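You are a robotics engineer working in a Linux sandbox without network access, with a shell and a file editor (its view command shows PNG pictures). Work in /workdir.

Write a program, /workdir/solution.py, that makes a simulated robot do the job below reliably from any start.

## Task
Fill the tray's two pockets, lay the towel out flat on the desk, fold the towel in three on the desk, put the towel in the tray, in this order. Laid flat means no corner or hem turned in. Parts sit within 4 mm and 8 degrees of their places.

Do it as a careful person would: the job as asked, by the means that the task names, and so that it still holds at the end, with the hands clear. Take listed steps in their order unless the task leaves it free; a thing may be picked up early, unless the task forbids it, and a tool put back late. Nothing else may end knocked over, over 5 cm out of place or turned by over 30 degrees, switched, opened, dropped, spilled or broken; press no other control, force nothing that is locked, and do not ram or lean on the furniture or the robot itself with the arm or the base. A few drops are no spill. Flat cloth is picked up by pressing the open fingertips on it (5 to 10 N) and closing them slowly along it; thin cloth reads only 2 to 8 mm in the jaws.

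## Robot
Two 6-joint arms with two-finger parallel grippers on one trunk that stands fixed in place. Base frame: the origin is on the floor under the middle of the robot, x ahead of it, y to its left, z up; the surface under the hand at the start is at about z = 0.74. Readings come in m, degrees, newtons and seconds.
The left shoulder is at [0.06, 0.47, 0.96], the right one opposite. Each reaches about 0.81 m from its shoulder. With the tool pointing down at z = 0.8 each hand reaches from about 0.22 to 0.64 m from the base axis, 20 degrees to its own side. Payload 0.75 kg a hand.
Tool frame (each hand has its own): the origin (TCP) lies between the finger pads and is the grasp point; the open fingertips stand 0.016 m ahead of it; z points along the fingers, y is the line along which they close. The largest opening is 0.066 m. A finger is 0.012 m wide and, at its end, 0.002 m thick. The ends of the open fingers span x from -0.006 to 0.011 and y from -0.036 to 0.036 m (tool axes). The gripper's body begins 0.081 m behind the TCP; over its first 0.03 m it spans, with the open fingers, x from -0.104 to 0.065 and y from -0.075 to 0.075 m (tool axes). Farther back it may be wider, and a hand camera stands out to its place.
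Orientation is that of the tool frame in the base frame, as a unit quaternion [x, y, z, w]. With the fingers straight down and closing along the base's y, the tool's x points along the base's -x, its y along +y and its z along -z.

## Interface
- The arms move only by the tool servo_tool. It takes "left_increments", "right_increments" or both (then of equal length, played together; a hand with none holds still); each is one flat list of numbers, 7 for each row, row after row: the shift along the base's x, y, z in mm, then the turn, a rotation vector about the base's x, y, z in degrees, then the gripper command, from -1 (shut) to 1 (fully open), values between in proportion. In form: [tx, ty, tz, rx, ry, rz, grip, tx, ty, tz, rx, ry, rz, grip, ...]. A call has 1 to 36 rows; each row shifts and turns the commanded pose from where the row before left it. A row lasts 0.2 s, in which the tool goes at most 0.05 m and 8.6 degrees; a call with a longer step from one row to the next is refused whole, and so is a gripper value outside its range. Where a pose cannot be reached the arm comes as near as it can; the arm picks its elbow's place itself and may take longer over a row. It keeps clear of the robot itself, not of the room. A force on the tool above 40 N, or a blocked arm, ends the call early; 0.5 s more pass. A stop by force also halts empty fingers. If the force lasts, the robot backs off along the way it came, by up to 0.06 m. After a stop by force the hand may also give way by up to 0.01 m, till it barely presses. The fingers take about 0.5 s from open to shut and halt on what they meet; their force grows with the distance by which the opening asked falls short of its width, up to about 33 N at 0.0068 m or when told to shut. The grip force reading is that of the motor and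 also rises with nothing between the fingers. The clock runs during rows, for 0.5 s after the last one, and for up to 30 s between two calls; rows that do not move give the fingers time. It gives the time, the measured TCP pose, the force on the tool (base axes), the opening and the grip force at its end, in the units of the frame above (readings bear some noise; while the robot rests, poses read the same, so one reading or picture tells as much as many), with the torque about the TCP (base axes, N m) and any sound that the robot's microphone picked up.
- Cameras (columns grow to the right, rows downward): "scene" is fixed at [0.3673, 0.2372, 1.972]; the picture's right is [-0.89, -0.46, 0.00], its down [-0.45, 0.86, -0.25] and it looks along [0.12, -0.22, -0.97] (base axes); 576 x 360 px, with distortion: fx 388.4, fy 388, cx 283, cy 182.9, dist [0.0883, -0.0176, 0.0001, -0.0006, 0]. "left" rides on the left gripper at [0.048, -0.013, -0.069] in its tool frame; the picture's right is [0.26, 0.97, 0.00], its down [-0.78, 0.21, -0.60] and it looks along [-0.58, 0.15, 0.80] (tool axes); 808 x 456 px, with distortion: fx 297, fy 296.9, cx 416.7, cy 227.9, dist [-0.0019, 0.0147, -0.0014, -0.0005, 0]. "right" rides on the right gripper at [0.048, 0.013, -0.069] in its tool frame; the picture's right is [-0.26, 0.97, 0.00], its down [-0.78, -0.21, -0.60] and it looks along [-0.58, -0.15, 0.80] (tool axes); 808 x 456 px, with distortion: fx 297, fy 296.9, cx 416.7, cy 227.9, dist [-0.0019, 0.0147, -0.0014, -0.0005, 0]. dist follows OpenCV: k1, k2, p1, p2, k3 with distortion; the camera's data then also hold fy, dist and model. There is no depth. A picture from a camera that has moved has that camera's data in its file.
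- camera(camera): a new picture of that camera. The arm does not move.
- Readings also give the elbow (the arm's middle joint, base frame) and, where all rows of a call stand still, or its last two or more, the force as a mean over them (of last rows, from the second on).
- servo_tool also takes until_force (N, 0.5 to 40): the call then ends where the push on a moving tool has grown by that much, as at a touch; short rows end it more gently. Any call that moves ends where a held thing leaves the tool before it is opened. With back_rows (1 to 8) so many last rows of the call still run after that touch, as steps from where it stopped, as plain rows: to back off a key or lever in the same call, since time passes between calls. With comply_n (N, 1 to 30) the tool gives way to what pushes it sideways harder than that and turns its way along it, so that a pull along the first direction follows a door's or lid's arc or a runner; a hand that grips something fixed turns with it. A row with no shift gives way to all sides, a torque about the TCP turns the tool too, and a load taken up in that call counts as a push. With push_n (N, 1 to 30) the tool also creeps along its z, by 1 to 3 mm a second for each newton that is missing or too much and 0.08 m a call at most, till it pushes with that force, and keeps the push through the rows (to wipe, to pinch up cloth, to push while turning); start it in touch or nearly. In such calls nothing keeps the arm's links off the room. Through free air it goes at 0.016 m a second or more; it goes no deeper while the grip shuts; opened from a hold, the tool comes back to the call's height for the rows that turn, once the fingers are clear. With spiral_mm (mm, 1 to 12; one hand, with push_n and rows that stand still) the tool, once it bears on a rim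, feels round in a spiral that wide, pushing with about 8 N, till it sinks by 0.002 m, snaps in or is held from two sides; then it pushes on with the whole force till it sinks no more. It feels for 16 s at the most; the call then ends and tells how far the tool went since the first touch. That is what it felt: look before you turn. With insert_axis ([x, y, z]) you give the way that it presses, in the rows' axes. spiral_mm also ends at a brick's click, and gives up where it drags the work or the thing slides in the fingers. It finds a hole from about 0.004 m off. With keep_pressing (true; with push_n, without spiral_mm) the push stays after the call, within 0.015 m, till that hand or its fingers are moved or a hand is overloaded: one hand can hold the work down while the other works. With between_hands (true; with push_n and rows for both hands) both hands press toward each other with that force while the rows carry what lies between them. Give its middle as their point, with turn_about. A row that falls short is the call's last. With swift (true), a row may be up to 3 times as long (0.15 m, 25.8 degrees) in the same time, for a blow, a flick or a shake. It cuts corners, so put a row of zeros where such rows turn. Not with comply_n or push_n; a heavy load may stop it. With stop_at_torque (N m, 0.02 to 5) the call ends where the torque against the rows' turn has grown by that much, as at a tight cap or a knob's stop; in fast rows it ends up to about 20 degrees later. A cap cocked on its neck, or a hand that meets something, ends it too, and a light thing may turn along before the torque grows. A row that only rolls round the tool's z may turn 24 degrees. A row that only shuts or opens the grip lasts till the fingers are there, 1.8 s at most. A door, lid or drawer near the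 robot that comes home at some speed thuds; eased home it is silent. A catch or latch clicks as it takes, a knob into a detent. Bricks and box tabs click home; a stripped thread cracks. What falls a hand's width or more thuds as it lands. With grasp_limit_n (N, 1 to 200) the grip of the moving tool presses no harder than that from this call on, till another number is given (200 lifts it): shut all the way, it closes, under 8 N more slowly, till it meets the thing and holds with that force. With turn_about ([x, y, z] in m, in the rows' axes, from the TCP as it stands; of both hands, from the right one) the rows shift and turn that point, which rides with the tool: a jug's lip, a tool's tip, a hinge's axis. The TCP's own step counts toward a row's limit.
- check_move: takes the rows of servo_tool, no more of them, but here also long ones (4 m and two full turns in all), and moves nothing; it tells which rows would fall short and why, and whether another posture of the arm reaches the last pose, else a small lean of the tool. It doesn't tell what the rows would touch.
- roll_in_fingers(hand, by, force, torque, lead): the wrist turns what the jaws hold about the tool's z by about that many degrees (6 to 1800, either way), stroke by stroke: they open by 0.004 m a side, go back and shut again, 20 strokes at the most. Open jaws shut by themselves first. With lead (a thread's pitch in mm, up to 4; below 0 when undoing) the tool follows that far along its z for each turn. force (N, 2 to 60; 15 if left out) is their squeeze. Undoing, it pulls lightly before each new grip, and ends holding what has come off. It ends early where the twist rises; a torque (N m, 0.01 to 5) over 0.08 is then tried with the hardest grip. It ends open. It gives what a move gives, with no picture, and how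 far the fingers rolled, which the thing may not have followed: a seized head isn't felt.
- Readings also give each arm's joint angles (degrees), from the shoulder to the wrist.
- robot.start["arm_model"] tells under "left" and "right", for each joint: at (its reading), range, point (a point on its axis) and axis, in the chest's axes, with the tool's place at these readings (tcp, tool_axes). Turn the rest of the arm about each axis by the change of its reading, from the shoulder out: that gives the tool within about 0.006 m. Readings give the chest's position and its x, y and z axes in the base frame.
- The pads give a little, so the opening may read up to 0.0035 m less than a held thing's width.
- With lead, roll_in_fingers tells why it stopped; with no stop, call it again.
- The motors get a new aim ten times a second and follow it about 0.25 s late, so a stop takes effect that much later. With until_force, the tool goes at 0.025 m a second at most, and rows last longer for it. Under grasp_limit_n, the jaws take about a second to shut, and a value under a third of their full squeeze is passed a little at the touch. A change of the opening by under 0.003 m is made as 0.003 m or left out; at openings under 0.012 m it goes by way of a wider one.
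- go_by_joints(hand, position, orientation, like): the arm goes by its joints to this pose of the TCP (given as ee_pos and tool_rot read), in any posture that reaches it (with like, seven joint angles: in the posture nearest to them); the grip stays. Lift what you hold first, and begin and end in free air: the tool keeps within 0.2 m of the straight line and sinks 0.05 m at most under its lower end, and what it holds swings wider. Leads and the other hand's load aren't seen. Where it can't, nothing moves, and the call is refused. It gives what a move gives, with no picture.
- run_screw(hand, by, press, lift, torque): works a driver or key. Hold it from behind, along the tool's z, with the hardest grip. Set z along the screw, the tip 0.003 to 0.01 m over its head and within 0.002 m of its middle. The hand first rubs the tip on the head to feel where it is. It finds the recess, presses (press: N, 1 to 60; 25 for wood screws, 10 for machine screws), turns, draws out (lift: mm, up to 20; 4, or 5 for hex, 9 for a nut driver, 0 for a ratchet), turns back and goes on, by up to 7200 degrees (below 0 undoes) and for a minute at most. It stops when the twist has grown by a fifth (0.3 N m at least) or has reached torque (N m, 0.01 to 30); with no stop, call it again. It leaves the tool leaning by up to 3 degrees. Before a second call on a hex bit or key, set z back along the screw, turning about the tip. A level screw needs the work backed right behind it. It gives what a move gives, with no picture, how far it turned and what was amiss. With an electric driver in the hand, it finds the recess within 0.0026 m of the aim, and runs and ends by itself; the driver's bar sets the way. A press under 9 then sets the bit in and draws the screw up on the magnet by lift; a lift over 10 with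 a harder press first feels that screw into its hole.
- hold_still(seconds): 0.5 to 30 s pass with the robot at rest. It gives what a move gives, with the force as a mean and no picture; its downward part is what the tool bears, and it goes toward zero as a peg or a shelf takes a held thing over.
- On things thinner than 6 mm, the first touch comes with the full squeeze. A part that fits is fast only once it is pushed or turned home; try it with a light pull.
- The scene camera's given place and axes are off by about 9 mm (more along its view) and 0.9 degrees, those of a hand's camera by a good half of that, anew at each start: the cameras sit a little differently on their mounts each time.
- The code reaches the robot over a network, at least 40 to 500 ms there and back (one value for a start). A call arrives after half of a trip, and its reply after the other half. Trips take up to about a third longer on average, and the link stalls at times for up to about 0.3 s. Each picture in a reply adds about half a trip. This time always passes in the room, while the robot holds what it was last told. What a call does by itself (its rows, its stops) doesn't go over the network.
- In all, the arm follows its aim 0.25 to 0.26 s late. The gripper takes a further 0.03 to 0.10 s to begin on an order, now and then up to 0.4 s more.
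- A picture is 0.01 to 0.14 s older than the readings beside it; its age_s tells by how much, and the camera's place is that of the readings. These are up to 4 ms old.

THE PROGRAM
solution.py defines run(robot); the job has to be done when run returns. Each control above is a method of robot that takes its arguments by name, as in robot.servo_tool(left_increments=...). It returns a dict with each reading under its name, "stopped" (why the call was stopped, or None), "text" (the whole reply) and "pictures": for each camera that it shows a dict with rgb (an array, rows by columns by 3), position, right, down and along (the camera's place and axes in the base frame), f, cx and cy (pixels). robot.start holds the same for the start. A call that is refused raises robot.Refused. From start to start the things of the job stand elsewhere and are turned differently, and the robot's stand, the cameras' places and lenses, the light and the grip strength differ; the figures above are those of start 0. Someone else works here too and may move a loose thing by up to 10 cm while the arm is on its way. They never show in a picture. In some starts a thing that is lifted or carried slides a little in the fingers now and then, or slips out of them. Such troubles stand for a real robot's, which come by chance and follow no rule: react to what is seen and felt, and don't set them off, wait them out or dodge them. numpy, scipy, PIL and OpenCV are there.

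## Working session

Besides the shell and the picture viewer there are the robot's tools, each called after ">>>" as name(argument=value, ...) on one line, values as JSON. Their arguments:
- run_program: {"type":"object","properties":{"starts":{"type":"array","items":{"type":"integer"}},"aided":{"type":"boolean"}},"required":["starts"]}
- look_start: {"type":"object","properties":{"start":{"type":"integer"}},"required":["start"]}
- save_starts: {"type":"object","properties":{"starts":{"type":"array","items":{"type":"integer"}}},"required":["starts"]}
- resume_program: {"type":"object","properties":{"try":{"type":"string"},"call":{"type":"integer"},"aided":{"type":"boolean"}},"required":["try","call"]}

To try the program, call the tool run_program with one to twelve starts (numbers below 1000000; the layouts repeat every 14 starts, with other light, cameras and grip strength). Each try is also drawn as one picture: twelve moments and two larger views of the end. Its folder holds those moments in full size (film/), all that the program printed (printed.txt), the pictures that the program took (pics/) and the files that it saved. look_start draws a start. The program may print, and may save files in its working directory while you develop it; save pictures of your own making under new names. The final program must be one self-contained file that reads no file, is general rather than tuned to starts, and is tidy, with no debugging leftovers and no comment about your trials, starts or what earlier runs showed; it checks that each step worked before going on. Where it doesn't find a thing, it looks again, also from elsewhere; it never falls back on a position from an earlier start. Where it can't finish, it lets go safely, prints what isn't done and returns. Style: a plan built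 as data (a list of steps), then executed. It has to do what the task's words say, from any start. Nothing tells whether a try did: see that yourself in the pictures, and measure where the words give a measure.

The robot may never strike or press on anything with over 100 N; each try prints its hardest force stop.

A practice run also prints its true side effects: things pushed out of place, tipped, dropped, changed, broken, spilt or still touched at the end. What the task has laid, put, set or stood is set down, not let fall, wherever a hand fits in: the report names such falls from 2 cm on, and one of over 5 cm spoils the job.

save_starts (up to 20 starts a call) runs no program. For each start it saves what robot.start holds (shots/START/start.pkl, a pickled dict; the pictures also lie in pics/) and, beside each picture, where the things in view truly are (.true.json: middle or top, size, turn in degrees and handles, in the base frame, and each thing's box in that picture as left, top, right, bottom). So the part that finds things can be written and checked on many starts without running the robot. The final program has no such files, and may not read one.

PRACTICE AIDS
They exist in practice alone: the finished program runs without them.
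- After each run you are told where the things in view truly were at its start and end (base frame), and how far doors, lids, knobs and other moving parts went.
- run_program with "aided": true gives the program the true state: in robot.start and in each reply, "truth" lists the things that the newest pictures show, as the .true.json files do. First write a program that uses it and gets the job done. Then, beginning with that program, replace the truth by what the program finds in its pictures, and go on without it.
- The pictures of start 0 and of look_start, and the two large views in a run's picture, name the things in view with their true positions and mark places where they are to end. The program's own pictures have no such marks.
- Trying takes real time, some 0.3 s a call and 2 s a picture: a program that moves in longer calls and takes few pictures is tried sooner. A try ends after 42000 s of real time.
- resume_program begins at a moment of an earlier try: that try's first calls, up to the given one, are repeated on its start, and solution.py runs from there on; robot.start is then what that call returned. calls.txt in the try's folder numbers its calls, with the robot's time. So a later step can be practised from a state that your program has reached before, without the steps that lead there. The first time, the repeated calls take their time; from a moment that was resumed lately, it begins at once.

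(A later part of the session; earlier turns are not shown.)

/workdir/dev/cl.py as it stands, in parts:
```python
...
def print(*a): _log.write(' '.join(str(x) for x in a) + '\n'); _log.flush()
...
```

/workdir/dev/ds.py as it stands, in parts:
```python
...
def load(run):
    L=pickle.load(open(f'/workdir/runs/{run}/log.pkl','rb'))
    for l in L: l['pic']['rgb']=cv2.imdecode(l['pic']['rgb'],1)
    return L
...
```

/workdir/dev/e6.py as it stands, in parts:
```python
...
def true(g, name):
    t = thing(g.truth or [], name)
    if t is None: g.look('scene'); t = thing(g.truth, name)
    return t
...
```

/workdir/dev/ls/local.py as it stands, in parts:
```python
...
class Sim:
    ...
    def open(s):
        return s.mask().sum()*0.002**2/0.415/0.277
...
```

>>> run_program(starts=[144,141,152,153,154,155,156,157,158,159,160,161], aided=true)

```text
start 144: the program ran to its end; ended at 284 s after 151 calls; force stops 0; side effects: none; picture: runs/030_start144/film.png
truly, at the start (base frame, m): bath salts jar middle [0.334, 0.278, 0.773], turned 91.0 degrees; wrapped soap middle [0.284, 0.439, 0.765], turned 98.0 degrees; towel middle [0.552, 0.306, 0.76], its own corners [[0.52, 0.36, 0.743], [0.475, 0.242, 0.743], [0.687, 0.297, 0.743], [0.484, 0.371, 0.745]], 27% lying open; desk top [0.499, 0.01, 0.74], turned -90.0 degrees; tray top [0.478, -0.335, 0.745], turned -90.0 degrees; gift tray middle [0.445, -0.335, 0.757], turned -90.0 degrees
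truly, at the end (base frame, m): bath salts jar middle [0.284, -0.288, 0.778], turned -153.0 degrees; wrapped soap middle [0.283, -0.374, 0.77], turned 90.0 degrees; towel middle [0.552, 0.306, 0.76], its own corners [[0.52, 0.36, 0.743], [0.475, 0.242, 0.743], [0.687, 0.297, 0.743], [0.484, 0.371, 0.745]], 27% lying open; desk top [0.499, 0.01, 0.74], turned -90.0 degrees; tray top [0.478, -0.335, 0.745], turned -90.0 degrees; gift tray middle [0.445, -0.335, 0.757], turned -90.0 degrees

start 141: the program ran to its end; ended at 291 s after 191 calls; force stops 2, the hardest at 44 N; side effects: none; picture: runs/030_start141/film.png
truly, at the start (base frame, m): bath salts jar middle [0.286, 0.282, 0.773], turned -143.0 degrees; wrapped soap middle [0.426, 0.446, 0.765], turned 98.0 degrees; towel middle [0.536, 0.324, 0.759], its own corners [[0.538, 0.388, 0.743], [0.437, 0.311, 0.743], [0.636, 0.196, 0.743], [0.548, 0.436, 0.765]], 30% lying open; desk top [0.499, 0.01, 0.74], turned -90.0 degrees; tray top [0.478, -0.335, 0.745], turned -90.0 degrees; gift tray middle [0.445, -0.335, 0.757], turned -90.0 degrees
truly, at the end (base frame, m): bath salts jar middle [0.291, -0.28, 0.784], turned -67.0 degrees; wrapped soap middle [0.426, 0.446, 0.765], turned 98.0 degrees; towel middle [0.536, 0.324, 0.759], its own corners [[0.538, 0.388, 0.743], [0.437, 0.311, 0.743], [0.636, 0.196, 0.743], [0.548, 0.436, 0.765]], 30% lying open; desk top [0.499, 0.01, 0.74], turned -90.0 degrees; tray top [0.476, -0.338, 0.745], turned -90.0 degrees; gift tray middle [0.443, -0.337, 0.757], turned -90.0 degrees

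start 152: the program ran to its end; ended at 535 s after 217 calls; force stops 0; side effects: gt salts on the floor; picture: runs/030_start152/film.png
truly, at the start (base frame, m): bath salts jar middle [0.39, 0.45, 0.773], turned 153.0 degrees; wrapped soap middle [0.309, 0.41, 0.765], turned 48.0 degrees; towel middle [0.478, 0.272, 0.758], its own corners [[0.472, 0.342, 0.743], [0.384, 0.241, 0.743], [0.595, 0.148, 0.743], [0.504, 0.384, 0.76]], 32% lying open; desk top [0.499, 0.01, 0.74], turned -90.0 degrees; tray top [0.478, -0.335, 0.745], turned -90.0 degrees; gift tray middle [0.445, -0.335, 0.757], turned -90.0 degrees
truly, at the end (base frame, m): bath salts jar middle [0.374, 0.799, 0.021], turned -177.0 degrees; wrapped soap middle [0.309, 0.41, 0.765], turned 48.0 degrees; towel middle [0.478, 0.272, 0.758], its own corners [[0.472, 0.342, 0.743], [0.384, 0.241, 0.743], [0.595, 0.148, 0.743], [0.504, 0.384, 0.76]], 32% lying open; desk top [0.499, 0.01, 0.74], turned -90.0 degrees; tray top [0.478, -0.335, 0.745], turned -90.0 degrees; gift tray middle [0.445, -0.335, 0.757], turned -90.0 degrees

start 153: the program ran to its end; ended at 221 s after 126 calls; force stops 0; side effects: none; picture: runs/030_start153/film.png
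truly, at the start (base frame, m): bath salts jar middle [0.398, 0.288, 0.773], turned 6.0 degrees; wrapped soap middle [0.343, 0.398, 0.765], turned 31.0 degrees; towel middle [0.648, 0.273, 0.759], its own corners [[0.644, 0.341, 0.743], [0.547, 0.255, 0.743], [0.753, 0.139, 0.743], [0.678, 0.385, 0.743]], 33% lying open; desk top [0.549, -0.04, 0.74], turned -90.0 degrees; tray top [0.528, -0.385, 0.745], turned -90.0 degrees; gift tray middle [0.495, -0.385, 0.757], turned -90.0 degrees
truly, at the end (base frame, m): bath salts jar middle [0.334, -0.337, 0.778], turned -66.0 degrees; wrapped soap middle [0.334, -0.424, 0.77], turned -90.0 degrees; towel middle [0.648, 0.273, 0.759], its own corners [[0.644, 0.341, 0.743], [0.547, 0.255, 0.743], [0.753, 0.139, 0.743], [0.678, 0.385, 0.743]], 33% lying open; desk top [0.549, -0.04, 0.74], turned -90.0 degrees; tray top [0.528, -0.385, 0.745], turned -90.0 degrees; gift tray middle [0.495, -0.385, 0.757], turned -90.0 degrees

start 154: the program ran to its end; ended at 249 s after 140 calls; force stops 0; side effects: none; picture: runs/030_start154/film.png
truly, at the start (base frame, m): bath salts jar middle [0.303, 0.163, 0.773], turned 178.0 degrees; wrapped soap middle [0.385, 0.344, 0.765], turned -104.0 degrees; towel middle [0.63, 0.278, 0.761], its own corners [[0.619, 0.344, 0.743], [0.543, 0.234, 0.743], [0.751, 0.171, 0.743], [0.646, 0.396, 0.76]], 29% lying open; desk top [0.549, -0.04, 0.74], turned -90.0 degrees; tray top [0.528, -0.385, 0.745], turned -90.0 degrees
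truly, at the end (base frame, m): bath salts jar middle [0.333, -0.337, 0.778], turned -122.0 degrees; wrapped soap middle [0.333, -0.423, 0.77], turned -90.0 degrees; towel middle [0.63, 0.278, 0.761], its own corners [[0.619, 0.344, 0.743], [0.543, 0.234, 0.743], [0.751, 0.171, 0.743], [0.646, 0.396, 0.76]], 29% lying open; desk top [0.549, -0.04, 0.74], turned -90.0 degrees; tray top [0.527, -0.385, 0.745], turned -90.0 degrees; gift tray middle [0.494, -0.385, 0.757], turned -90.0 degrees

start 155: the program ran to its end; ended at 189 s after 103 calls; force stops 0; side effects: none; picture: runs/030_start155/film.png
truly, at the start (base frame, m): bath salts jar middle [0.286, 0.282, 0.773], turned -143.0 degrees; wrapped soap middle [0.426, 0.446, 0.765], turned 98.0 degrees; towel middle [0.536, 0.324, 0.759], its own corners [[0.538, 0.388, 0.743], [0.437, 0.311, 0.743], [0.636, 0.196, 0.743], [0.548, 0.436, 0.765]], 30% lying open; desk top [0.499, 0.01, 0.74], turned -90.0 degrees; tray top [0.478, -0.335, 0.745], turned -90.0 degrees; gift tray middle [0.445, -0.335, 0.757], turned -90.0 degrees
truly, at the end (base frame, m): bath salts jar middle [0.284, -0.287, 0.778], turned -157.0 degrees; wrapped soap middle [0.285, -0.372, 0.77], turned -90.0 degrees; towel middle [0.536, 0.324, 0.759], its own corners [[0.538, 0.388, 0.743], [0.437, 0.311, 0.743], [0.636, 0.196, 0.743], [0.548, 0.436, 0.765]], 30% lying open; desk top [0.499, 0.01, 0.74], turned -90.0 degrees; tray top [0.478, -0.335, 0.745], turned -90.0 degrees; gift tray middle [0.445, -0.335, 0.757], turned -90.0 degrees

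start 156: the program ran to its end; ended at 361 s after 223 calls; force stops 0; side effects: none; picture: runs/030_start156/film.png
truly, at the start (base frame, m): bath salts jar middle [0.344, 0.301, 0.773], turned 113.0 degrees; wrapped soap middle [0.343, 0.421, 0.765], turned -51.0 degrees; towel middle [0.55, 0.367, 0.759], its own corners [[0.528, 0.442, 0.743], [0.452, 0.323, 0.743], [0.695, 0.299, 0.743], [0.498, 0.439, 0.76]], 31% lying open; desk top [0.499, 0.01, 0.74], turned -90.0 degrees; tray top [0.478, -0.335, 0.745], turned -90.0 degrees; gift tray middle [0.445, -0.335, 0.757], turned -90.0 degrees
truly, at the end (base frame, m): bath salts jar middle [0.285, -0.287, 0.778], turned 0.0 degrees; wrapped soap middle [0.284, -0.373, 0.77], turned -90.0 degrees; towel middle [0.55, 0.367, 0.759], its own corners [[0.528, 0.442, 0.743], [0.452, 0.323, 0.743], [0.695, 0.299, 0.743], [0.498, 0.439, 0.76]], 31% lying open; desk top [0.499, 0.01, 0.74], turned -90.0 degrees; tray top [0.478, -0.335, 0.745], turned -90.0 degrees; gift tray middle [0.445, -0.335, 0.757], turned -90.0 degrees

start 157: the program ran to its end; ended at 345 s after 186 calls; force stops 0; side effects: none; picture: runs/030_start157/film.png
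truly, at the start (base frame, m): bath salts jar middle [0.403, 0.402, 0.773], turned -59.0 degrees; wrapped soap middle [0.3, 0.389, 0.765], turned -1.0 degrees; towel middle [0.549, 0.274, 0.759], its own corners [[0.556, 0.348, 0.743], [0.448, 0.266, 0.743], [0.645, 0.129, 0.743], [0.597, 0.386, 0.757]], 33% lying open; desk top [0.499, 0.01, 0.74], turned -90.0 degrees; tray top [0.478, -0.335, 0.745], turned -90.0 degrees; gift tray middle [0.445, -0.335, 0.757], turned -90.0 degrees
truly, at the end (base frame, m): bath salts jar middle [0.285, -0.288, 0.778], turned 173.0 degrees; wrapped soap middle [0.284, -0.374, 0.77], turned -90.0 degrees; towel middle [0.549, 0.274, 0.759], its own corners [[0.556, 0.348, 0.743], [0.448, 0.266, 0.743], [0.645, 0.129, 0.743], [0.597, 0.386, 0.757]], 33% lying open; desk top [0.499, 0.01, 0.74], turned -90.0 degrees; tray top [0.478, -0.335, 0.745], turned -90.0 degrees; gift tray middle [0.445, -0.335, 0.757], turned -90.0 degrees

start 158: the program ran to its end; ended at 160 s after 104 calls; force stops 0; side effects: none; picture: runs/030_start158/film.png
truly, at the start (base frame, m): bath salts jar middle [0.334, 0.278, 0.773], turned 91.0 degrees; wrapped soap middle [0.284, 0.439, 0.765], turned 98.0 degrees; towel middle [0.552, 0.306, 0.76], its own corners [[0.52, 0.36, 0.743], [0.475, 0.242, 0.743], [0.687, 0.297, 0.743], [0.484, 0.371, 0.745]], 27% lying open; desk top [0.499, 0.01, 0.74], turned -90.0 degrees; tray top [0.478, -0.335, 0.745], turned -90.0 degrees; gift tray middle [0.445, -0.335, 0.757], turned -90.0 degrees
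truly, at the end (base frame, m): bath salts jar middle [0.284, -0.287, 0.778], turned 54.0 degrees; wrapped soap middle [0.285, -0.373, 0.77], turned 90.0 degrees; towel middle [0.552, 0.306, 0.76], its own corners [[0.52, 0.36, 0.743], [0.475, 0.242, 0.743], [0.687, 0.297, 0.743], [0.484, 0.371, 0.745]], 27% lying open; desk top [0.499, 0.01, 0.74], turned -90.0 degrees; tray top [0.478, -0.335, 0.745], turned -90.0 degrees; gift tray middle [0.445, -0.335, 0.757], turned -90.0 degrees

start 159: the program ran to its end; ended at 173 s after 114 calls; force stops 0; side effects: none; picture: runs/030_start159/film.png
truly, at the start (base frame, m): bath salts jar middle [0.365, 0.287, 0.773], turned -162.0 degrees; wrapped soap middle [0.285, 0.41, 0.765], turned 167.0 degrees; towel middle [0.555, 0.273, 0.758], its own corners [[0.51, 0.347, 0.743], [0.471, 0.211, 0.743], [0.709, 0.23, 0.743], [0.507, 0.385, 0.756]], 32% lying open; desk top [0.499, 0.01, 0.74], turned -90.0 degrees; tray top [0.478, -0.335, 0.745], turned -90.0 degrees; gift tray middle [0.445, -0.335, 0.757], turned -90.0 degrees
truly, at the end (base frame, m): bath salts jar middle [0.283, -0.287, 0.778], turned 158.0 degrees; wrapped soap middle [0.283, -0.374, 0.77], turned 90.0 degrees; towel middle [0.555, 0.273, 0.758], its own corners [[0.51, 0.347, 0.743], [0.471, 0.211, 0.743], [0.709, 0.23, 0.743], [0.507, 0.385, 0.756]], 32% lying open; desk top [0.499, 0.01, 0.74], turned -90.0 degrees; tray top [0.478, -0.335, 0.745], turned -90.0 degrees; gift tray middle [0.445, -0.335, 0.757], turned -90.0 degrees

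start 160: the program ran to its end; ended at 198 s after 119 calls; force stops 0; side effects: none; picture: runs/030_start160/film.png
truly, at the start (base frame, m): bath salts jar middle [0.374, 0.338, 0.773], turned -149.0 degrees; wrapped soap middle [0.351, 0.402, 0.765], turned 5.0 degrees; towel middle [0.549, 0.338, 0.759], its own corners [[0.559, 0.406, 0.743], [0.448, 0.333, 0.743], [0.635, 0.191, 0.743], [0.592, 0.44, 0.753]], 32% lying open; desk top [0.499, 0.01, 0.74], turned -90.0 degrees; tray top [0.478, -0.335, 0.745], turned -90.0 degrees; gift tray middle [0.445, -0.335, 0.757], turned -90.0 degrees
truly, at the end (base frame, m): bath salts jar middle [0.285, -0.287, 0.778], turned 158.0 degrees; wrapped soap middle [0.285, -0.374, 0.77], turned -90.0 degrees; towel middle [0.549, 0.338, 0.759], its own corners [[0.559, 0.406, 0.743], [0.448, 0.333, 0.743], [0.635, 0.191, 0.743], [0.592, 0.44, 0.753]], 32% lying open; desk top [0.499, 0.01, 0.74], turned -90.0 degrees; tray top [0.478, -0.335, 0.745], turned -90.0 degrees; gift tray middle [0.445, -0.335, 0.757], turned -90.0 degrees

start 161: the program ran to its end; ended at 218 s after 140 calls; force stops 0; side effects: none; picture: runs/030_start161/film.png
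truly, at the start (base frame, m): bath salts jar middle [0.226, 0.287, 0.773], turned -133.0 degrees; wrapped soap middle [0.308, 0.324, 0.765], turned -34.0 degrees; towel middle [0.487, 0.306, 0.76], its own corners [[0.51, 0.372, 0.743], [0.387, 0.317, 0.743], [0.574, 0.177, 0.743], [0.484, 0.396, 0.76]], 29% lying open; desk top [0.449, 0.01, 0.74], turned -90.0 degrees; tray top [0.428, -0.335, 0.745], turned -90.0 degrees; gift tray middle [0.395, -0.335, 0.757], turned -90.0 degrees
truly, at the end (base frame, m): bath salts jar middle [0.232, -0.288, 0.778], turned -89.0 degrees; wrapped soap middle [0.234, -0.374, 0.77], turned -90.0 degrees; towel middle [0.487, 0.306, 0.76], its own corners [[0.51, 0.372, 0.743], [0.387, 0.317, 0.743], [0.574, 0.177, 0.743], [0.484, 0.396, 0.76]], 29% lying open; desk top [0.449, 0.01, 0.74], turned -90.0 degrees; tray top [0.427, -0.335, 0.745], turned -90.0 degrees; gift tray middle [0.394, -0.336, 0.757], turned -90.0 degrees
```

```bash
cd /workdir; grep -v "settle" runs/030_start141/log.txt | sed 's/= (P.*room/= room/; s/< regard_grip  jar P([^)]*)/< rg/' | cut -c1-170 | sed -n 15,110p
```

```text
  50.9 #34   < sight  jar right = P([302.6  -1.8 773.5] tilt 0.0 yaw 0.0 sup 0.98) TRUE [307.  -8. 774.] tilt 0 yaw -166.0 [0.3s]
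  56.3 #37  < pick = P([ 3.2  0.  16.8] tilt 0.2 yaw -117.2 sup 0.00)  
  58.5 #39  < rg = room P([ 325.6 -168.6  799.8] tilt 1.4 yaw -8.0 sup 0.00) est off [ 48.1 112. ] TRUE [ 332. -174.  799.] tilt 1 yaw -174.0 [0.2s]
  62.1 #42  < rg = room P([ 326.9 -311.9  831.5] tilt 0.6 yaw -7.8 sup 0.00) est off [ 49.3 -31.3] TRUE [ 334. -317.  830.] tilt 1 yaw -173.0 pocket off [ 50. -30.] [0.1s
  62.1 #42  < refit_tray  right (jar, P([ 326.9 -311.9  831.5] tilt 0.6 yaw -7.8 sup 0.00)) = True tray [ 0.439 -0.329 -0.04 ] desk [[ 0.194 -0.478]
 [ 0.789  0.512]] TRUE ([0.445, -0.335, 0.757], -90.0) [0.1s]
  62.1 #42  FORCED SLIP right ['insert'] [ 0.303 -0.295  0.834]
  63.8 #43 Could not set the jar into its pocket: the held thing left the tool (forced).
  63.8 #43 > free_hands 
  66.5 #45 > bring  jar
  66.5 #45  > find  jar
  70.3 #49   < sight  jar left = None TRUE [ 375. -326.  766.] tilt 90 yaw 95.0 pocket off [ 91. -39.] [0.6s]
  70.3 #49   < sight  jar right = P([ 368.8 -319.8  766. ] tilt 90.0 yaw 6.2 sup 0.94) TRUE [ 375. -326.  766.] tilt 90 yaw 95.0 pocket off [ 91. -39.] [0.6s]
  70.3 #49  > stand_up  jar
  76.2 #50   > pick  right jar
  79.8 #52    < sight  jar right = P([ 337.1 -343.   778.5] tilt 0.0 yaw 0.0 sup 0.79) TRUE [ 375. -326.  766.] tilt 90 yaw 95.0 pocket off [ 91. -39.] [2.5s]
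  85.2 #54    < sight  jar right = P([ 368.8 -319.9  766. ] tilt 90.0 yaw 5.9 sup 0.93) TRUE [ 375. -326.  766.] tilt 90 yaw 95.0 pocket off [ 91. -39.] [0.8s]
  88.9 #56    < sight  jar right = P([ 340.  -343.6  778.5] tilt 0.0 yaw 0.0 sup 0.78) TRUE [ 375. -326.  766.] tilt 90 yaw 95.0 pocket off [ 91. -39.] [2.6s]
  95.0 #58    < sight  jar right = P([ 368.6 -320.4  766. ] tilt 90.0 yaw 5.0 sup 0.93) TRUE [ 375. -326.  766.] tilt 90 yaw 95.0 pocket off [ 91. -39.] [0.7s]
  99.1 #60    < sight  jar right = P([ 337.1 -341.7  778.5] tilt 0.0 yaw 0.0 sup 0.75) TRUE [ 375. -326.  766.] tilt 90 yaw 95.0 pocket off [ 91. -39.] [2.5s]
  99.1 #60 Could not bring the jar to the right hand: the jar does not stay in one place.
  99.1 #60 > free_hands 
 104.6 #62 > bring  jar
 104.6 #62 > insert  jar
 104.6 #62  > pick  right jar
 107.1 #64   < sight  jar right = P([ 369.1 -319.8  766. ] tilt 90.0 yaw 5.7 sup 0.92) TRUE [ 375. -326.  766.] tilt 90 yaw 95.0 pocket off [ 91. -39.] [0.8s]
 110.8 #66   < sight  jar right = P([ 367.8 -320.2  766. ] tilt 90.0 yaw 5.2 sup 0.81) TRUE [ 375. -326.  766.] tilt 90 yaw 95.0 pocket off [ 91. -39.] [2.6s]
 117.9 #69  < pick = P([ 3.   0.  -0.6] tilt 89.8 yaw 39.4 sup 0.00)  
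 119.5 #71  < rg = room P([ 368.2 -320.6  820. ] tilt 87.1 yaw -177.1 sup 0.00) est off [ 90.6 -39.5] TRUE [ 376. -328.  817.] tilt 90 yaw 93.0 pocket off [ 92. -41.] [0.
 123.2 #72  STOPPED stopped in row 14 (right hand): the force on the tool passed its limit at 40 N (the readings are from after the stop); the commanded pose is now the m
 123.2 #72 Could not set the jar into its pocket: stopped in row 14 (right hand): the force on the tool passed its limit at 40 N (the readings are from after the stop); t
 123.2 #72 > free_hands 
 127.5 #75  SHORT n: row 6 (row 6: joint 5 at its end (1 is at the shoulder); short by 0.01 m and 0.0 degrees) | right joints allow a turn about the tool's z of: [180.0, 
 127.5 #75 > bring  jar
 127.5 #75  > find  jar
 128.3 #76   SHORT n: row 1 (row 1: joint 5 at its end (1 is at the shoulder); short by 0.008 m and 0.0 degrees) | left joints allow a turn about the tool's z of: [170.0,
 128.3 #79   < sight  jar left = None TRUE [ 364. -306.  779.] tilt 180 yaw 55.0 pocket off [ 81. -15.] [1.3s]
 128.3 #79   < sight  jar right = P([ 360.1 -298.9  778.5] tilt 0.0 yaw 0.0 sup 0.73) TRUE [ 364. -306.  779.] tilt 180 yaw 55.0 pocket off [ 81. -15.] [1.3s]
 128.3 #79 > insert  jar
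 132.8 #80  > pick  right jar
 135.7 #82   < sight  jar right = P([ 357.9 -299.5  778.5] tilt 0.0 yaw 0.0 sup 0.84) TRUE [ 364. -306.  779.] tilt 180 yaw 55.0 pocket off [ 81. -15.] [0.7s]
 141.6 #85  < pick = P([ 3.   0.  18.4] tilt 0.6 yaw -115.3 sup 0.00)  
 143.1 #87  < rg = room P([ 358.8 -298.4  829.9] tilt 1.5 yaw -0.1 sup 0.00) est off [ 81.1 -17.3] TRUE [ 365. -305.  830.] tilt 180 yaw 54.0 pocket off [ 82. -14.] [0.1s
 144.3 #89  < rg = room P([ 325.7 -315.   828.4] tilt 0.5 yaw -9.2 sup 0.00) est off [ 48.  -33.9] TRUE [ 332. -321.  827.] tilt 179 yaw 45.0 pocket off [ 49. -30.] [0.1s
 144.3 #89  < refit_tray  right (jar, P([ 325.7 -315.   828.4] tilt 0.5 yaw -9.2 sup 0.00)) = True tray [ 0.438 -0.333 -0.346] desk [[ 0.195 -0.478]
 [ 0.789  0.512]] TRUE ([0.444, -0.339, 0.757], -90.0) [0.1s]
 147.2 #92  < rg = room P([ 285.7 -273.1  800.5] tilt 30.4 yaw -13.4 sup 0.00) est off [ 8.  11.2] TRUE [ 284. -289.  805.] tilt 179 yaw 44.0 pocket off [1. 2.] [0.2s]
 154.3 #97  STOPPED stopped in row 4 (right hand): the force on the tool passed its limit at 44 N (the readings are from after the stop); the commanded pose is now the me
 157.1 #100  < sight  jar right = P([ 278.1 -287.5  788.3] tilt 44.2 yaw 94.0 sup 0.77) TRUE [ 279. -298.  787.] tilt 150 yaw 44.0 pocket off [-6. -8.] [0.9s]
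 157.1 #100 Could not set the jar into its pocket: the jar does not sit in its pocket.
 157.1 #100 > free_hands 
 160.3 #102 > bring  jar
 160.3 #102 > insert  jar
 160.3 #102  > pick  right jar
 163.1 #104   < sight  jar right = P([ 271.8 -283.9  809.8] tilt 67.6 yaw 111.8 sup 0.74) TRUE [ 279. -298.  787.] tilt 150 yaw 44.0 pocket off [-6. -8.] [1.5s]
 169.5 #106   < sight  jar right = P([ 269.7 -288.8  798.8] tilt 51.1 yaw 92.7 sup 0.80) TRUE [ 279. -298.  787.] tilt 150 yaw 44.0 pocket off [-6. -8.] [0.8s]
 175.9 #109  < pick = P([ 2.6  0.  10.8] tilt 51.2 yaw 172.6 sup 0.00)  
 177.1 #111  < rg = room P([ 270.9 -286.1  816.1] tilt 50.9 yaw 92.2 sup 0.00) est off [-6.7 -1.9] TRUE [ 277. -297.  814.] tilt 152 yaw 42.0 pocket off [-5. -8.] [0.2s]
 179.6 #113  < rg = room P([ 320.3 -321.1  831.9] tilt 2.9 yaw 58.4 sup 0.00) est off [ 42.9 -36.6] TRUE [ 330. -324.  822.] tilt 102 yaw -27.0 pocket off [ 48. -35.] [0.
 179.6 #113  < refit_tray  right (jar, P([ 320.3 -321.1  831.9] tilt 2.9 yaw 58.4 sup 0.00)) = True tray [ 0.437 -0.331 -0.006] desk [[ 0.195 -0.478]
 [ 0.789  0.512]] TRUE ([0.443, -0.337, 0.757], -90.0) [0.1s]
 182.4 #115  SHORT n: row 2 (row 2: joint 6 at its end (1 is at the shoulder); short by 0.004 m and 0.0 degrees) | right joints allow a turn about the tool's z of: [110.0
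 182.4 #116  < rg = room P([ 271.3 -287.1  820.1] tilt 4.1 yaw 59.4 sup 0.00) est off [-4.9 -4.2] TRUE [ 285. -284.  804.] tilt 100 yaw -29.0 pocket off [3. 5.] [0.2s]
 183.4 #117  SHORT n: row 1 (row 1: joint 6 at its end (1 is at the shoulder); short by 0.012 m and 2.0 degrees) | right joints allow a turn about the tool's z of: [110.0
 184.2 #118  SHORT n: row 1 (row 1: joint 6 at its end (1 is at the shoulder); short by 0.016 m and 4.0 degrees) | right joints allow a turn about the tool's z of: [110.0
 185.0 #119  SHORT n: row 1 (row 1: joint 6 at its end (1 is at the shoulder); short by 0.016 m and 4.0 degrees) | right joints allow a turn about the tool's z of: [110.0
 185.8 #120  SHORT n: row 1 (row 1: joint 6 at its end (1 is at the shoulder); short by 0.016 m and 4.0 degrees) | right joints allow a turn about the tool's z of: [110.0
 186.5 #121  SHORT n: row 1 (row 1: joint 6 at its end (1 is at the shoulder); short by 0.018 m and 4.0 degrees) | right joints allow a turn about the tool's z of: [110.0
 187.7 #123  < rg = room P([ 274.1 -284.5  835.4] tilt 4.1 yaw 59.4 sup 0.00) est off [-2.  -1.6] TRUE [ 289. -281.  819.] tilt 99 yaw -30.0 pocket off [7. 8.] [0.2s]
 188.7 #124  SHORT n: row 1 (row 1: joint 6 at its end (1 is at the shoulder); short by 0.02 m and 2.0 degrees) | right joints allow a turn about the tool's z of: [130.0,
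 189.5 #125  SHORT n: row 1 (row 1: joint 6 at its end (1 is at the shoulder); short by 0.021 m and 4.0 degrees) | right joints allow a turn about the tool's z of: [170.0
 190.3 #126  SHORT n: row 1 (row 1: joint 6 at its end (1 is at the shoulder); short by 0.02 m and 4.0 degrees) | right joints allow a turn about the tool's z of: [170.0,
 191.0 #127  SHORT n: row 1 (row 1: joint 6 at its end (1 is at the shoulder); short by 0.02 m and 4.0 degrees) | right joints allow a turn about the tool's z of: [170.0,
 191.8 #128  SHORT n: row 1 (row 1: joint 6 at its end (1 is at the shoulder); short by 0.021 m and 3.0 degrees) | right joints allow a turn about the tool's z of: [140.0
 193.2 #130  < rg = room P([ 274.3 -284.2  838.5] tilt 3.1 yaw 59.5 sup 0.00) est off [-1.8 -1.3] TRUE [ 290. -279.  821.] tilt 98 yaw -32.0 pocket off [ 8. 10.] [0.2s]
 194.2 #131  SHORT n: row 1 (row 1: joint 6 at its end (1 is at the shoulder); short by 0.023 m and 2.0 degrees) | right joints allow a turn about the tool's z of: [170.0
 195.0 #132  SHORT n: row 1 (row 1: joint 6 at its end (1 is at the shoulder); short by 0.024 m and 2.0 degrees) | right joints allow a turn about the tool's z of: [170.0
 195.7 #133  SHORT n: row 1 (row 1: joint 6 at its end (1 is at the shoulder); short by 0.023 m and 2.0 degrees) | right joints allow a turn about the tool's z of: [170.0
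 196.6 #134  SHORT n: row 1 (row 1: joint 6 at its end (1 is at the shoulder); short by 0.023 m and 3.0 degrees) | right joints allow a turn about the tool's z of: [170.0
 197.4 #135  SHORT n: row 1 (row 1: joint 6 at its end (1 is at the shoulder); short by 0.024 m and 3.0 degrees) | right joints allow a turn about the tool's z of: [170.0
 198.6 #137  < rg = room P([ 278.  -285.9  841.8] tilt 1.4 yaw 59.1 sup 0.00) est off [ 1.8 -3. ] TRUE [ 295. -280.  825.] tilt 97 yaw -33.0 pocket off [13.  9.] [0.2s]
 199.7 #138  SHORT n: row 1 (row 1: joint 6 at its end (1 is at the shoulder); short by 0.006 m and 0.0 degrees) | right joints allow a turn about the tool's z of: [170.0
 200.4 #139  SHORT n: row 1 (row 1: joint 6 at its end (1 is at the shoulder); short by 0.024 m and 1.0 degrees) | right joints allow a turn about the tool's z of: [170.0
 201.2 #140  SHORT n: row 1 (row 1: joint 6 at its end (1 is at the shoulder); short by 0.024 m and 2.0 degrees) | right joints allow a turn about the tool's z of: [170.0
 202.2 #141  SHORT n: row 1 (row 1: joint 6 at its end (1 is at the shoulder); short by 0.022 m and 2.0 degrees) | right joints allow a turn about the tool's z of: [170.0
 202.9 #142  SHORT n: row 1 (row 1: joint 6 at its end (1 is at the shoulder); short by 0.025 m and 2.0 degrees) | right joints allow a turn about the tool's z of: [170.0
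 204.1 #144  < rg = room P([ 277.7 -285.3  841.4] tilt 1.7 yaw 59.0 sup 0.00) est off [ 1.5 -2.4] TRUE [ 295. -278.  824.] tilt 97 yaw -34.0 pocket off [13. 11.] [0.2s]
 205.2 #145  SHORT n: row 1 (row 1: joint 6 at its end (1 is at the shoulder); short by 0.006 m and 0.0 degrees) | right joints allow a turn about the tool's z of: [170.0
 205.9 #146  SHORT n: row 1 (row 1: joint 6 at its end (1 is at the shoulder); short by 0.025 m and 2.0 degrees) | right joints allow a turn about the tool's z of: [170.0
 206.7 #147  SHORT n: row 1 (row 1: joint 6 at its end (1 is at the shoulder); short by 0.023 m and 2.0 degrees) | right joints allow a turn about the tool's z of: [170.0
 207.5 #148  SHORT n: row 1 (row 1: joint 6 at its end (1 is at the shoulder); short by 0.022 m and 2.0 degrees) | right joints allow a turn about the tool's z of: [180.0
 208.2 #149  SHORT n: row 1 (row 1: joint 6 at its end (1 is at the shoulder); short by 0.024 m and 2.0 degrees) | right joints allow a turn about the tool's z of: [180.0
 209.4 #151  < rg = room P([ 276.3 -281.8  841.2] tilt 1.8 yaw 59.7 sup 0.00) est off [0.2 1.1] TRUE [ 294. -275.  823.] tilt 97 yaw -33.0 pocket off [12. 14.] [0.2s]
 210.6 #152  SHORT n: row 1 (row 1: joint 6 at its end (1 is at the shoulder); short by 0.006 m and 0.0 degrees) | right joints allow a turn about the tool's z of: [130.0
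 211.3 #153  SHORT n: row 1 (row 1: joint 6 at its end (1 is at the shoulder); short by 0.026 m and 2.0 degrees) | right joints allow a turn about the tool's z of: [110.0
 212.1 #154  SHORT n: row 1 (row 1: joint 6 at its end (1 is at the shoulder); short by 0.024 m and 2.0 degrees) | right joints allow a turn about the tool's z of: [130.0
```

```bash
cd /workdir && grep -v "settle" runs/030_start152/log.txt | cut -c1-170 | sed -n 5,30p; for s in 144 153 154 155 156 157 158 159 160 161; do echo "== $s"; grep "SLIP \|Could\|> rake" runs/030_start$s/log.txt | cut -c1-140; done
```

```text
  25.5 #17 > bring  jar
  25.5 #17  > find  jar
  30.3 #21   < sight  jar left = P([396.9 451.7 773.5] tilt 0.0 yaw 0.0 sup 0.64) TRUE [390. 450. 773.] tilt 0 yaw 153.0 [0.5s]
  30.3 #21  > hand_over  left jar
  35.6 #22   > pick  left jar
  38.2 #24    < sight  jar left = P([395.6 451.4 773.5] tilt 0.0 yaw 0.0 sup 0.91) TRUE [390. 450. 773.] tilt 0 yaw 153.0 [0.3s]
  44.2 #27   < pick = P([ 4.2  0.  17.3] tilt 0.1 yaw 176.9 sup 0.00)  
  44.2 #27   > set_down  left jar P([ 4.2  0.  17.3] tilt 0.1 yaw 176.9 sup 0.00) [0.3 0. ] -62.949 0.000
  46.5 #28    STOPPED stopped in row 5 (left hand): the held thing left the tool; the commanded pose is now the measured one
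  46.5 #28 Could not bring the jar to the right hand: stopped in row 5 (left hand): the held thing left the tool; the commanded pose is now the measured one.
  46.5 #28 > free_hands 
  49.3 #30 > bring  jar
  49.3 #30  > find  jar
  53.1 #34   < sight  jar left = None TRUE [374. 799.  21.] tilt 90 yaw -177.0 [0.6s]
  53.1 #34   < sight  jar right = P([ 363.6 -327.8  778.5] tilt 0.0 yaw 0.0 sup 0.65) TRUE [374. 799.  21.] tilt 90 yaw -177.0 [1.2s]
  53.1 #34 > insert  jar
  60.8 #35  > pick  right jar
  62.5 #37   < sight  jar right = None TRUE [374. 799.  21.] tilt 90 yaw -177.0 [2.0s]
  66.6 #39   < sight  jar right = P([ 292.1 -285.6  781.7] tilt 7.9 yaw 90.1 sup 0.54) TRUE [374. 799.  21.] tilt 90 yaw -177.0 [1.2s]
  70.4 #41   < sight  jar right = None TRUE [374. 799.  21.] tilt 90 yaw -177.0 [1.9s]
  74.2 #43   < sight  jar right = P([ 290.9 -283.8  782.6] tilt 10.6 yaw 90.3 sup 0.61) TRUE [374. 799.  21.] tilt 90 yaw -177.0 [1.5s]
  79.9 #45   < sight  jar right = None TRUE [374. 799.  21.] tilt 90 yaw -177.0 [5.4s]
  87.2 #47   < sight  jar right = None TRUE [374. 799.  21.] tilt 90 yaw -177.0 [2.1s]
  91.2 #49   < sight  jar right = P([ 291.6 -282.7  782.5] tilt 12.3 yaw 90.5 sup 0.59) TRUE [374. 799.  21.] tilt 90 yaw -177.0 [1.2s]
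  95.3 #51   < sight  jar right = None TRUE [374. 799.  21.] tilt 90 yaw -177.0 [7.0s]
 104.1 #53   < sight  jar right = None TRUE [374. 799.  21.] tilt 90 yaw -177.0 [2.1s]
== 144
  79.0 #44  FORCED SLIP right ['insert'] [ 0.324 -0.309  0.84 ]
  81.1 #45 Could not set the jar into its pocket: the held thing left the tool (forced).
 230.7 #118  FORCED SLIP right ['insert'] [ 0.343 -0.177  0.807]
 232.8 #119 Could not set the soap into its pocket: the held thing left the tool (forced).
== 153
  78.6 #44  FORCED SLIP right ['insert'] [ 0.38  -0.302  0.843]
  80.6 #45 Could not set the jar into its pocket: the held thing left the tool (forced).
 173.9 #98  FORCED SLIP right ['insert'] [ 0.358 -0.154  0.794]
 176.7 #99 Could not set the soap into its pocket: the held thing left the tool (forced).
== 154
  75.4 #41  FORCED SLIP right ['insert'] [ 0.369 -0.19   0.802]
  78.8 #42 Could not set the jar into its pocket: the held thing left the tool (forced).
 188.1 #104  FORCED SLIP right ['insert'] [ 0.39  -0.344  0.832]
 190.6 #105 Could not set the soap into its pocket: the held thing left the tool (forced).
== 155
 110.3 #64    FORCED SLIP left ['bring', 'hand_over', 'set_down'] [0.409 0.414 0.794]
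 111.9 #65 Could not bring the soap to the right hand: the held thing left the tool (forced).
 173.4 #95  FORCED SLIP right ['insert'] [ 0.286 -0.368  0.809]
 175.3 #96 Could not set the soap into its pocket: the held thing left the tool (forced).
== 156
  67.3 #42  FORCED SLIP right ['insert'] [ 0.332 -0.26   0.841]
  69.4 #43 Could not set the jar into its pocket: the held thing left the tool (forced).
  76.4 #49  > rake  jar [-0.997  0.075] 0
 109.0 #70  > rake  jar [-0.999  0.038] 0
 198.7 #118 Could not set the jar into its pocket: stopped in row 6 (right hand): the held thing left the tool; the commanded pose is now th
 286.2 #174  FORCED SLIP right ['insert'] [ 0.339 -0.309  0.83 ]
 288.7 #175 Could not set the soap into its pocket: the held thing left the tool (forced).
 318.7 #195 Could not set the soap into its pocket: stopped in row 1 (right hand): the held thing left the tool; the commanded pose is now t
== 157
  50.9 #29    FORCED SLIP left ['bring', 'hand_over', 'set_down'] [0.316 0.059 0.803]
  55.6 #30 Could not bring the jar to the right hand: the held thing left the tool (forced).
 210.2 #115  FORCED SLIP right ['insert'] [ 0.336 -0.269  0.831]
 212.6 #116 Could not set the soap into its pocket: the held thing left the tool (forced).
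 226.4 #126  > rake  soap [ 1.    -0.001] 0
== 158
  90.8 #60    FORCED SLIP left ['bring', 'hand_over', 'set_down'] [0.295 0.299 0.794]
  93.2 #61 Could not bring the soap to the right hand: the held thing left the tool (forced).
== 159
  68.6 #45  FORCED SLIP right ['insert'] [ 0.334 -0.175  0.829]
  70.1 #46 Could not set the jar into its pocket: the held thing left the tool (forced).
== 160
 118.8 #73    FORCED SLIP left ['bring', 'hand_over', 'set_down'] [0.339 0.305 0.794]
 121.1 #74 Could not bring the soap to the right hand: the held thing left the tool (forced).
== 161
  64.1 #42  FORCED SLIP right ['insert'] [ 0.298 -0.036  0.803]
  65.5 #43 Could not set the jar into its pocket: the held thing left the tool (forced).
 176.7 #112  FORCED SLIP right ['insert'] [ 0.291 -0.131  0.793]
 178.9 #113 Could not set the soap into its pocket: the held thing left the tool (forced).
```

```bash
cd /workdir && cat > dev/t93.py <<'EOF'
import sys,pickle,numpy as np
np.set_printoptions(precision=3,suppress=True,linewidth=200)
L=pickle.load(open('runs/%s/log.pkl'%sys.argv[1],'rb'))
for k in range(int(sys.argv[2]),int(sys.argv[3])+1):
    name,kw,r=L['calls'][k-1]; h=sys.argv[4]
    print(k,name,r.get('time'),r.get('stopped'),r.get(h+'_ee_pos'),r.get(h+'_gripper_width'),r.get(h+'_gripper_force'),r.get(h+'_ft_force'),{x:v for x,v in r.items() if 'sound' in x})
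    if h+'_increments' in kw and len(sys.argv)>5: print(np.array(kw[h+'_increments']).reshape(-1,7)[:8].round(1))
    t=[x for x in r.get('truth') or [] if 'jar' in x['name']]
    if t: print('    jar',t[0]['centre'],t[0]['tilt'])
EOF
python3 dev/t93.py 030_start152 26 30 left x; ls runs/030_start152/film
```

```text
26 servo_tool 42.8 None [0.3935, 0.4504, 0.7905] 0.0409 27.5 [2.2, 1.0, -0.2] {}
[[ 0.7 -1.   3.1  0.  -0.4 -0.1  0.4]
 [ 0.   0.   0.   0.   0.   0.   0.2]
 [ 0.   0.   0.   0.   0.   0.  -1. ]
 [ 0.   0.   0.   0.   0.   0.  -1. ]]
    jar [0.389, 0.451, 0.774] 0
27 servo_tool 44.2 None [0.3915, 0.4498, 0.7992] 0.0409 27.5 [-0.1, 1.4, -6.0] {}
[[ 4.6 -0.3  7.8 -0.  -0.8  0.  -1. ]
 [ 1.3 -0.1  4.6 -0.  -0.2  0.  -1. ]
 [-0.1  0.   4.   0.  -0.   0.  -1. ]]
    jar [0.387, 0.451, 0.782] 1
28 servo_tool 46.5 stopped in row 5 (left hand): the held thing left the tool; the commanded pose is now the measured one [0.3955, 0.4498, 0.8864] 0.0 22.0 [-1.3, 0.8, 0.2] {}
[[  2.    1.6  22.4   0.   -0.5  -0.4  -1. ]
 [ -0.3   0.2  18.1   0.   -0.    0.   -1. ]
 [ -0.3   0.2  18.1   0.   -0.    0.   -1. ]
 [ -0.3   0.2  18.1   0.   -0.    0.1  -1. ]
 [ -0.3   0.2  18.1   0.   -0.    0.1  -1. ]
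 [ -8.4 -21.6  -2.9   0.    0.6  -2.6  -1. ]
 [ -4.5 -20.7  -0.   -0.   -0.   -2.7  -1. ]
 [ -3.6 -20.9  -0.3  -0.    0.   -2.7  -1. ]]
    jar [0.374, 0.799, 0.021] 90
29 servo_tool 48.1 None [0.3936, 0.4508, 0.898] 0.0661 0.1 [0.1, 0.9, -3.0] {}
[[-0.   0.  -0.   0.   0.   0.   1. ]
 [ 2.3 -0.1 18.6 -0.  -0.8  0.   1. ]]
    jar [0.374, 0.799, 0.021] 90
30 servo_tool 49.3 None [0.3937, 0.4508, 0.8984] 0.0661 0.1 [0.0, 1.1, -3.7] {}
    jar [0.374, 0.799, 0.021] 90
00_0s.png
01_26s.png
02_44s.png
03_67s.png
04_95s.png
05_129s.png
06_162s.png
07_216s.png
08_273s.png
09_348s.png
10_436s.png
11_535s.png
```

View /workdir/runs/030_start152/film.png

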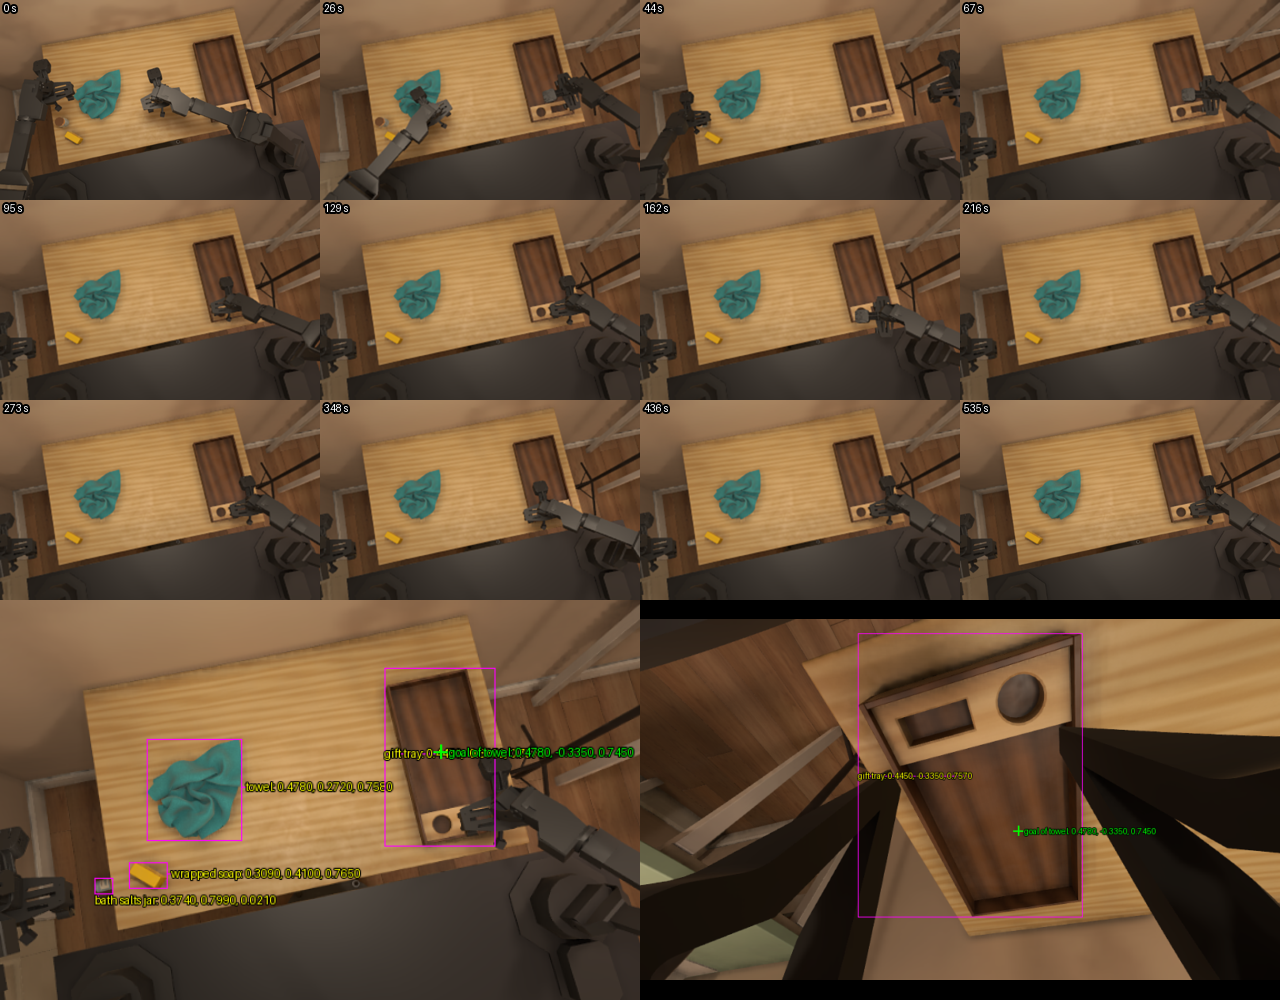

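```bash
cd /workdir && ls -d runs/0{13,14,15,17,18,19,20,21,22,23,26,30}_* | wc -l; for d in runs/0{13,14,15,17,18,19,20,21,22,23,26,30}_*; do f=$d/log.txt; [ -f $f ] || f=$d/printed.txt; grep -H "Could.*held thing left" $f | grep -v forced | cut -c6-150; done
```

```text
144
014_start42/log.txt: 198.7 #112 Could not take a corner of the towel: stopped in row 9 (left hand): the held thing left the tool; the commanded p
014_start44/log.txt: 346.9 #174 Could not spread the towel: stopped in row 2 (right hand): the held thing left the tool; the commanded pose is no
015_start54/log.txt:  51.2 #32 Could not bring the jar to the right hand: stopped in row 7 (left hand): the held thing left the tool; the command
018_start78/log.txt: 131.1 #71 Could not bring the soap to the right hand: stopped in row 6 (left hand): the held thing left the tool; the comman
021_start120/log.txt: 128.8 #74 Could not bring the soap to the right hand: stopped in row 6 (left hand): the held thing left the tool; the comma
023_start560007/printed.txt:Could not bring the jar to the right hand: stopped in row 8 (left hand): the held thing left the tool; the commanded 
026_start142/log.txt: 119.3 #58 Could not set the jar into its pocket: stopped in row 12 (right hand): the held thing left the tool; the commande
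030_start152/log.txt:  46.5 #28 Could not bring the jar to the right hand: stopped in row 5 (left hand): the held thing left the tool; the comman
030_start156/log.txt: 198.7 #118 Could not set the jar into its pocket: stopped in row 6 (right hand): the held thing left the tool; the commande
030_start156/log.txt: 318.7 #195 Could not set the soap into its pocket: stopped in row 1 (right hand): the held thing left the tool; the command
```

```bash
cd /workdir && python3 - <<'EOF'
import json,glob,numpy as np,cv2
tiles=[]
for s in range(14):
    f=glob.glob('shots/%d/pics/*scene.true.json'%s)[0]; T=json.load(open(f)); T=T if isinstance(T,list) else T.get('things',T)
    if s==0: print([ {k:v for k,v in t.items() if k in('name','size','top_z','centre')} for t in T])
    o={}
    for t in T:
        for n in ('jar','soap','towel','desk'):
            if n in t['name']: o[n]=t
    print(s,*[(n,o[n].get('centre'),o[n].get('top_z')) for n in ('jar','soap','towel') if n in o])
EOF
```

```text
[{'name': 'bath salts jar', 'centre': [0.303, 0.163, 0.773], 'size': [0.042, 0.042, 0.067]}, {'name': 'wrapped soap', 'centre': [0.385, 0.344, 0.765], 'size': [0.07, 0.028, 0.05]}, {'name': 'towel', 'centre': [0.63, 0.278, 0.761], 'top_z': 0.815}, {'name': 'desk', 'size': [0.98, 0.588]}, {'name': 'tray', 'size': [0.188, 0.322]}, {'name': 'gift tray', 'centre': [0.495, -0.385, 0.757], 'size': [0.2, 0.4, 0.034]}]
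0 ('jar', [0.303, 0.163, 0.773], None) ('soap', [0.385, 0.344, 0.765], None) ('towel', [0.63, 0.278, 0.761], 0.815)
1 ('jar', [0.286, 0.282, 0.773], None) ('soap', [0.426, 0.446, 0.765], None) ('towel', [0.536, 0.324, 0.759], 0.798)
2 ('jar', [0.344, 0.301, 0.773], None) ('soap', [0.343, 0.421, 0.765], None) ('towel', [0.55, 0.367, 0.759], 0.799)
3 ('jar', [0.403, 0.402, 0.773], None) ('soap', [0.3, 0.389, 0.765], None) ('towel', [0.549, 0.274, 0.759], 0.82)
4 ('jar', [0.334, 0.278, 0.773], None) ('soap', [0.284, 0.439, 0.765], None) ('towel', [0.552, 0.306, 0.76], 0.809)
5 ('jar', [0.365, 0.287, 0.773], None) ('soap', [0.285, 0.41, 0.765], None) ('towel', [0.555, 0.273, 0.758], 0.794)
6 ('jar', [0.374, 0.338, 0.773], None) ('soap', [0.351, 0.402, 0.765], None) ('towel', [0.549, 0.338, 0.759], 0.808)
7 ('jar', [0.226, 0.287, 0.773], None) ('soap', [0.308, 0.324, 0.765], None) ('towel', [0.487, 0.305, 0.76], 0.804)
8 ('jar', [0.268, 0.32, 0.773], None) ('soap', [0.344, 0.433, 0.765], None) ('towel', [0.458, 0.356, 0.758], 0.801)
9 ('jar', [0.301, 0.316, 0.773], None) ('soap', [0.394, 0.422, 0.765], None) ('towel', [0.533, 0.283, 0.76], 0.81)
10 ('jar', [0.319, 0.304, 0.773], None) ('soap', [0.308, 0.41, 0.765], None) ('towel', [0.553, 0.315, 0.76], 0.803)
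11 ('jar', [0.365, 0.293, 0.773], None) ('soap', [0.313, 0.433, 0.765], None) ('towel', [0.551, 0.338, 0.759], 0.82)
12 ('jar', [0.39, 0.45, 0.773], None) ('soap', [0.309, 0.41, 0.765], None) ('towel', [0.478, 0.272, 0.758], 0.793)
13 ('jar', [0.398, 0.288, 0.773], None) ('soap', [0.344, 0.398, 0.765], None) ('towel', [0.648, 0.272, 0.759], 0.8)
```

```bash
cd /workdir && cat > dev/t94.py <<'EOF'
import sys,pickle,glob,numpy as np
for d in sorted(sum([glob.glob('runs/%s_start*'%r) for r in sys.argv[1:]],[]),key=lambda d:int(d.split('start')[1])%14):
    try: L=pickle.load(open(d+'/log.pkl','rb'))
    except Exception: continue
    last=L['start']; out=[]
    for k,(name,kw,r) in enumerate(L['calls']):
        if name!='servo_tool' or r=='refused': continue
        for h in ('left','right'):
            if h+'_increments' in kw and 0.02<last[h+'_gripper_width']<0.055:
                rows=np.array(kw[h+'_increments']).reshape(-1,7)
                if rows[:,6].max()>-0.99 or len(rows)<6: continue
                P=np.array(last[h+'_ee_pos'])+np.cumsum(rows[:,:3],0)/1000
                up=P[:,2].max()-min(P[-1,2],last[h+'_ee_pos'][2])
                if h=='left' or up>0.06: out.append('%s%s%s%s'%(h[0],'J' if last[h+'_gripper_width']>0.035 else 'S','^' if up>0.06 else '_','!' if 'left the tool' in str(r['stopped']) else ''))
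        last=r
    print(int(d.split('start')[1])%14,d[5:],' '.join(out))
EOF
python3 dev/t94.py 021 026 030 | column -c 200; python3 dev/t94.py 015 018 | grep '!'
```

```text
8 018_start78 lJ_ lS^! lS^
12 015_start54 lJ^! lJ^ lS_bash: column: command not found
Exception ignored on flushing sys.stdout:
BrokenPipeError: [Errno 32] Broken pipe
```

```bash
cd /workdir && python3 dev/t94.py 021 026 030 020
```

```text
0 026_start140 lJ_
0 030_start154 lJ_ lS_
0 020_start112 lJ_ lS_
1 021_start113 lJ_ lS_
1 026_start141 lJ_ rJ^ lS_
1 030_start141 lJ_
1 030_start155 lJ_ lS_
2 021_start114 lJ_ lS_
2 026_start142 lJ_ lS_
2 030_start156 lJ_ rJ^ lS_
3 021_start115 lJ_ lS_
3 026_start143 lJ_ rJ^ lS_
3 030_start157 lS_ rS^
3 020_start101 lJ_ lS_
4 021_start116 lJ_ lS_
4 026_start144 lJ_
4 030_start158 lJ_ lS_
4 030_start144 lJ_ rJ^ lS_
4 020_start102 lJ_ lS_
5 021_start117 lJ_ lS_
5 026_start145 lJ_ lS_
5 030_start159 lJ_ lS_
5 020_start103 lJ_ lS_
6 021_start118 lJ_ lS_
6 026_start146 lJ_ lS_
6 030_start160 lJ_ lS_
6 020_start104 lJ_ lS_ lS^
7 021_start119 lJ_ lS_
7 026_start147 lJ^ lS_
7 030_start161 lJ_ lS_
7 020_start105 lJ_ lS_
8 021_start120 lJ_ lS^! lS^
8 026_start148 lJ_ lS_
8 020_start106 lJ_ lS^
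9 021_start121 lJ_ lS_
9 026_start149 lJ_ lS_
9 020_start107 lJ_ lS_
10 021_start122 lJ_ lS_
10 026_start150 lJ_ lS_
10 020_start108 lJ_ lS_
11 021_start123 lJ_ lS_
11 026_start151 lJ_ rJ^ lS_
11 020_start109 lJ_ lS_
12 030_start152 lJ^!
12 020_start110 lJ^ lS_
13 021_start125 lJ_ lS_
13 030_start153 lJ_ lS_
13 020_start111 lJ_ lS_
```

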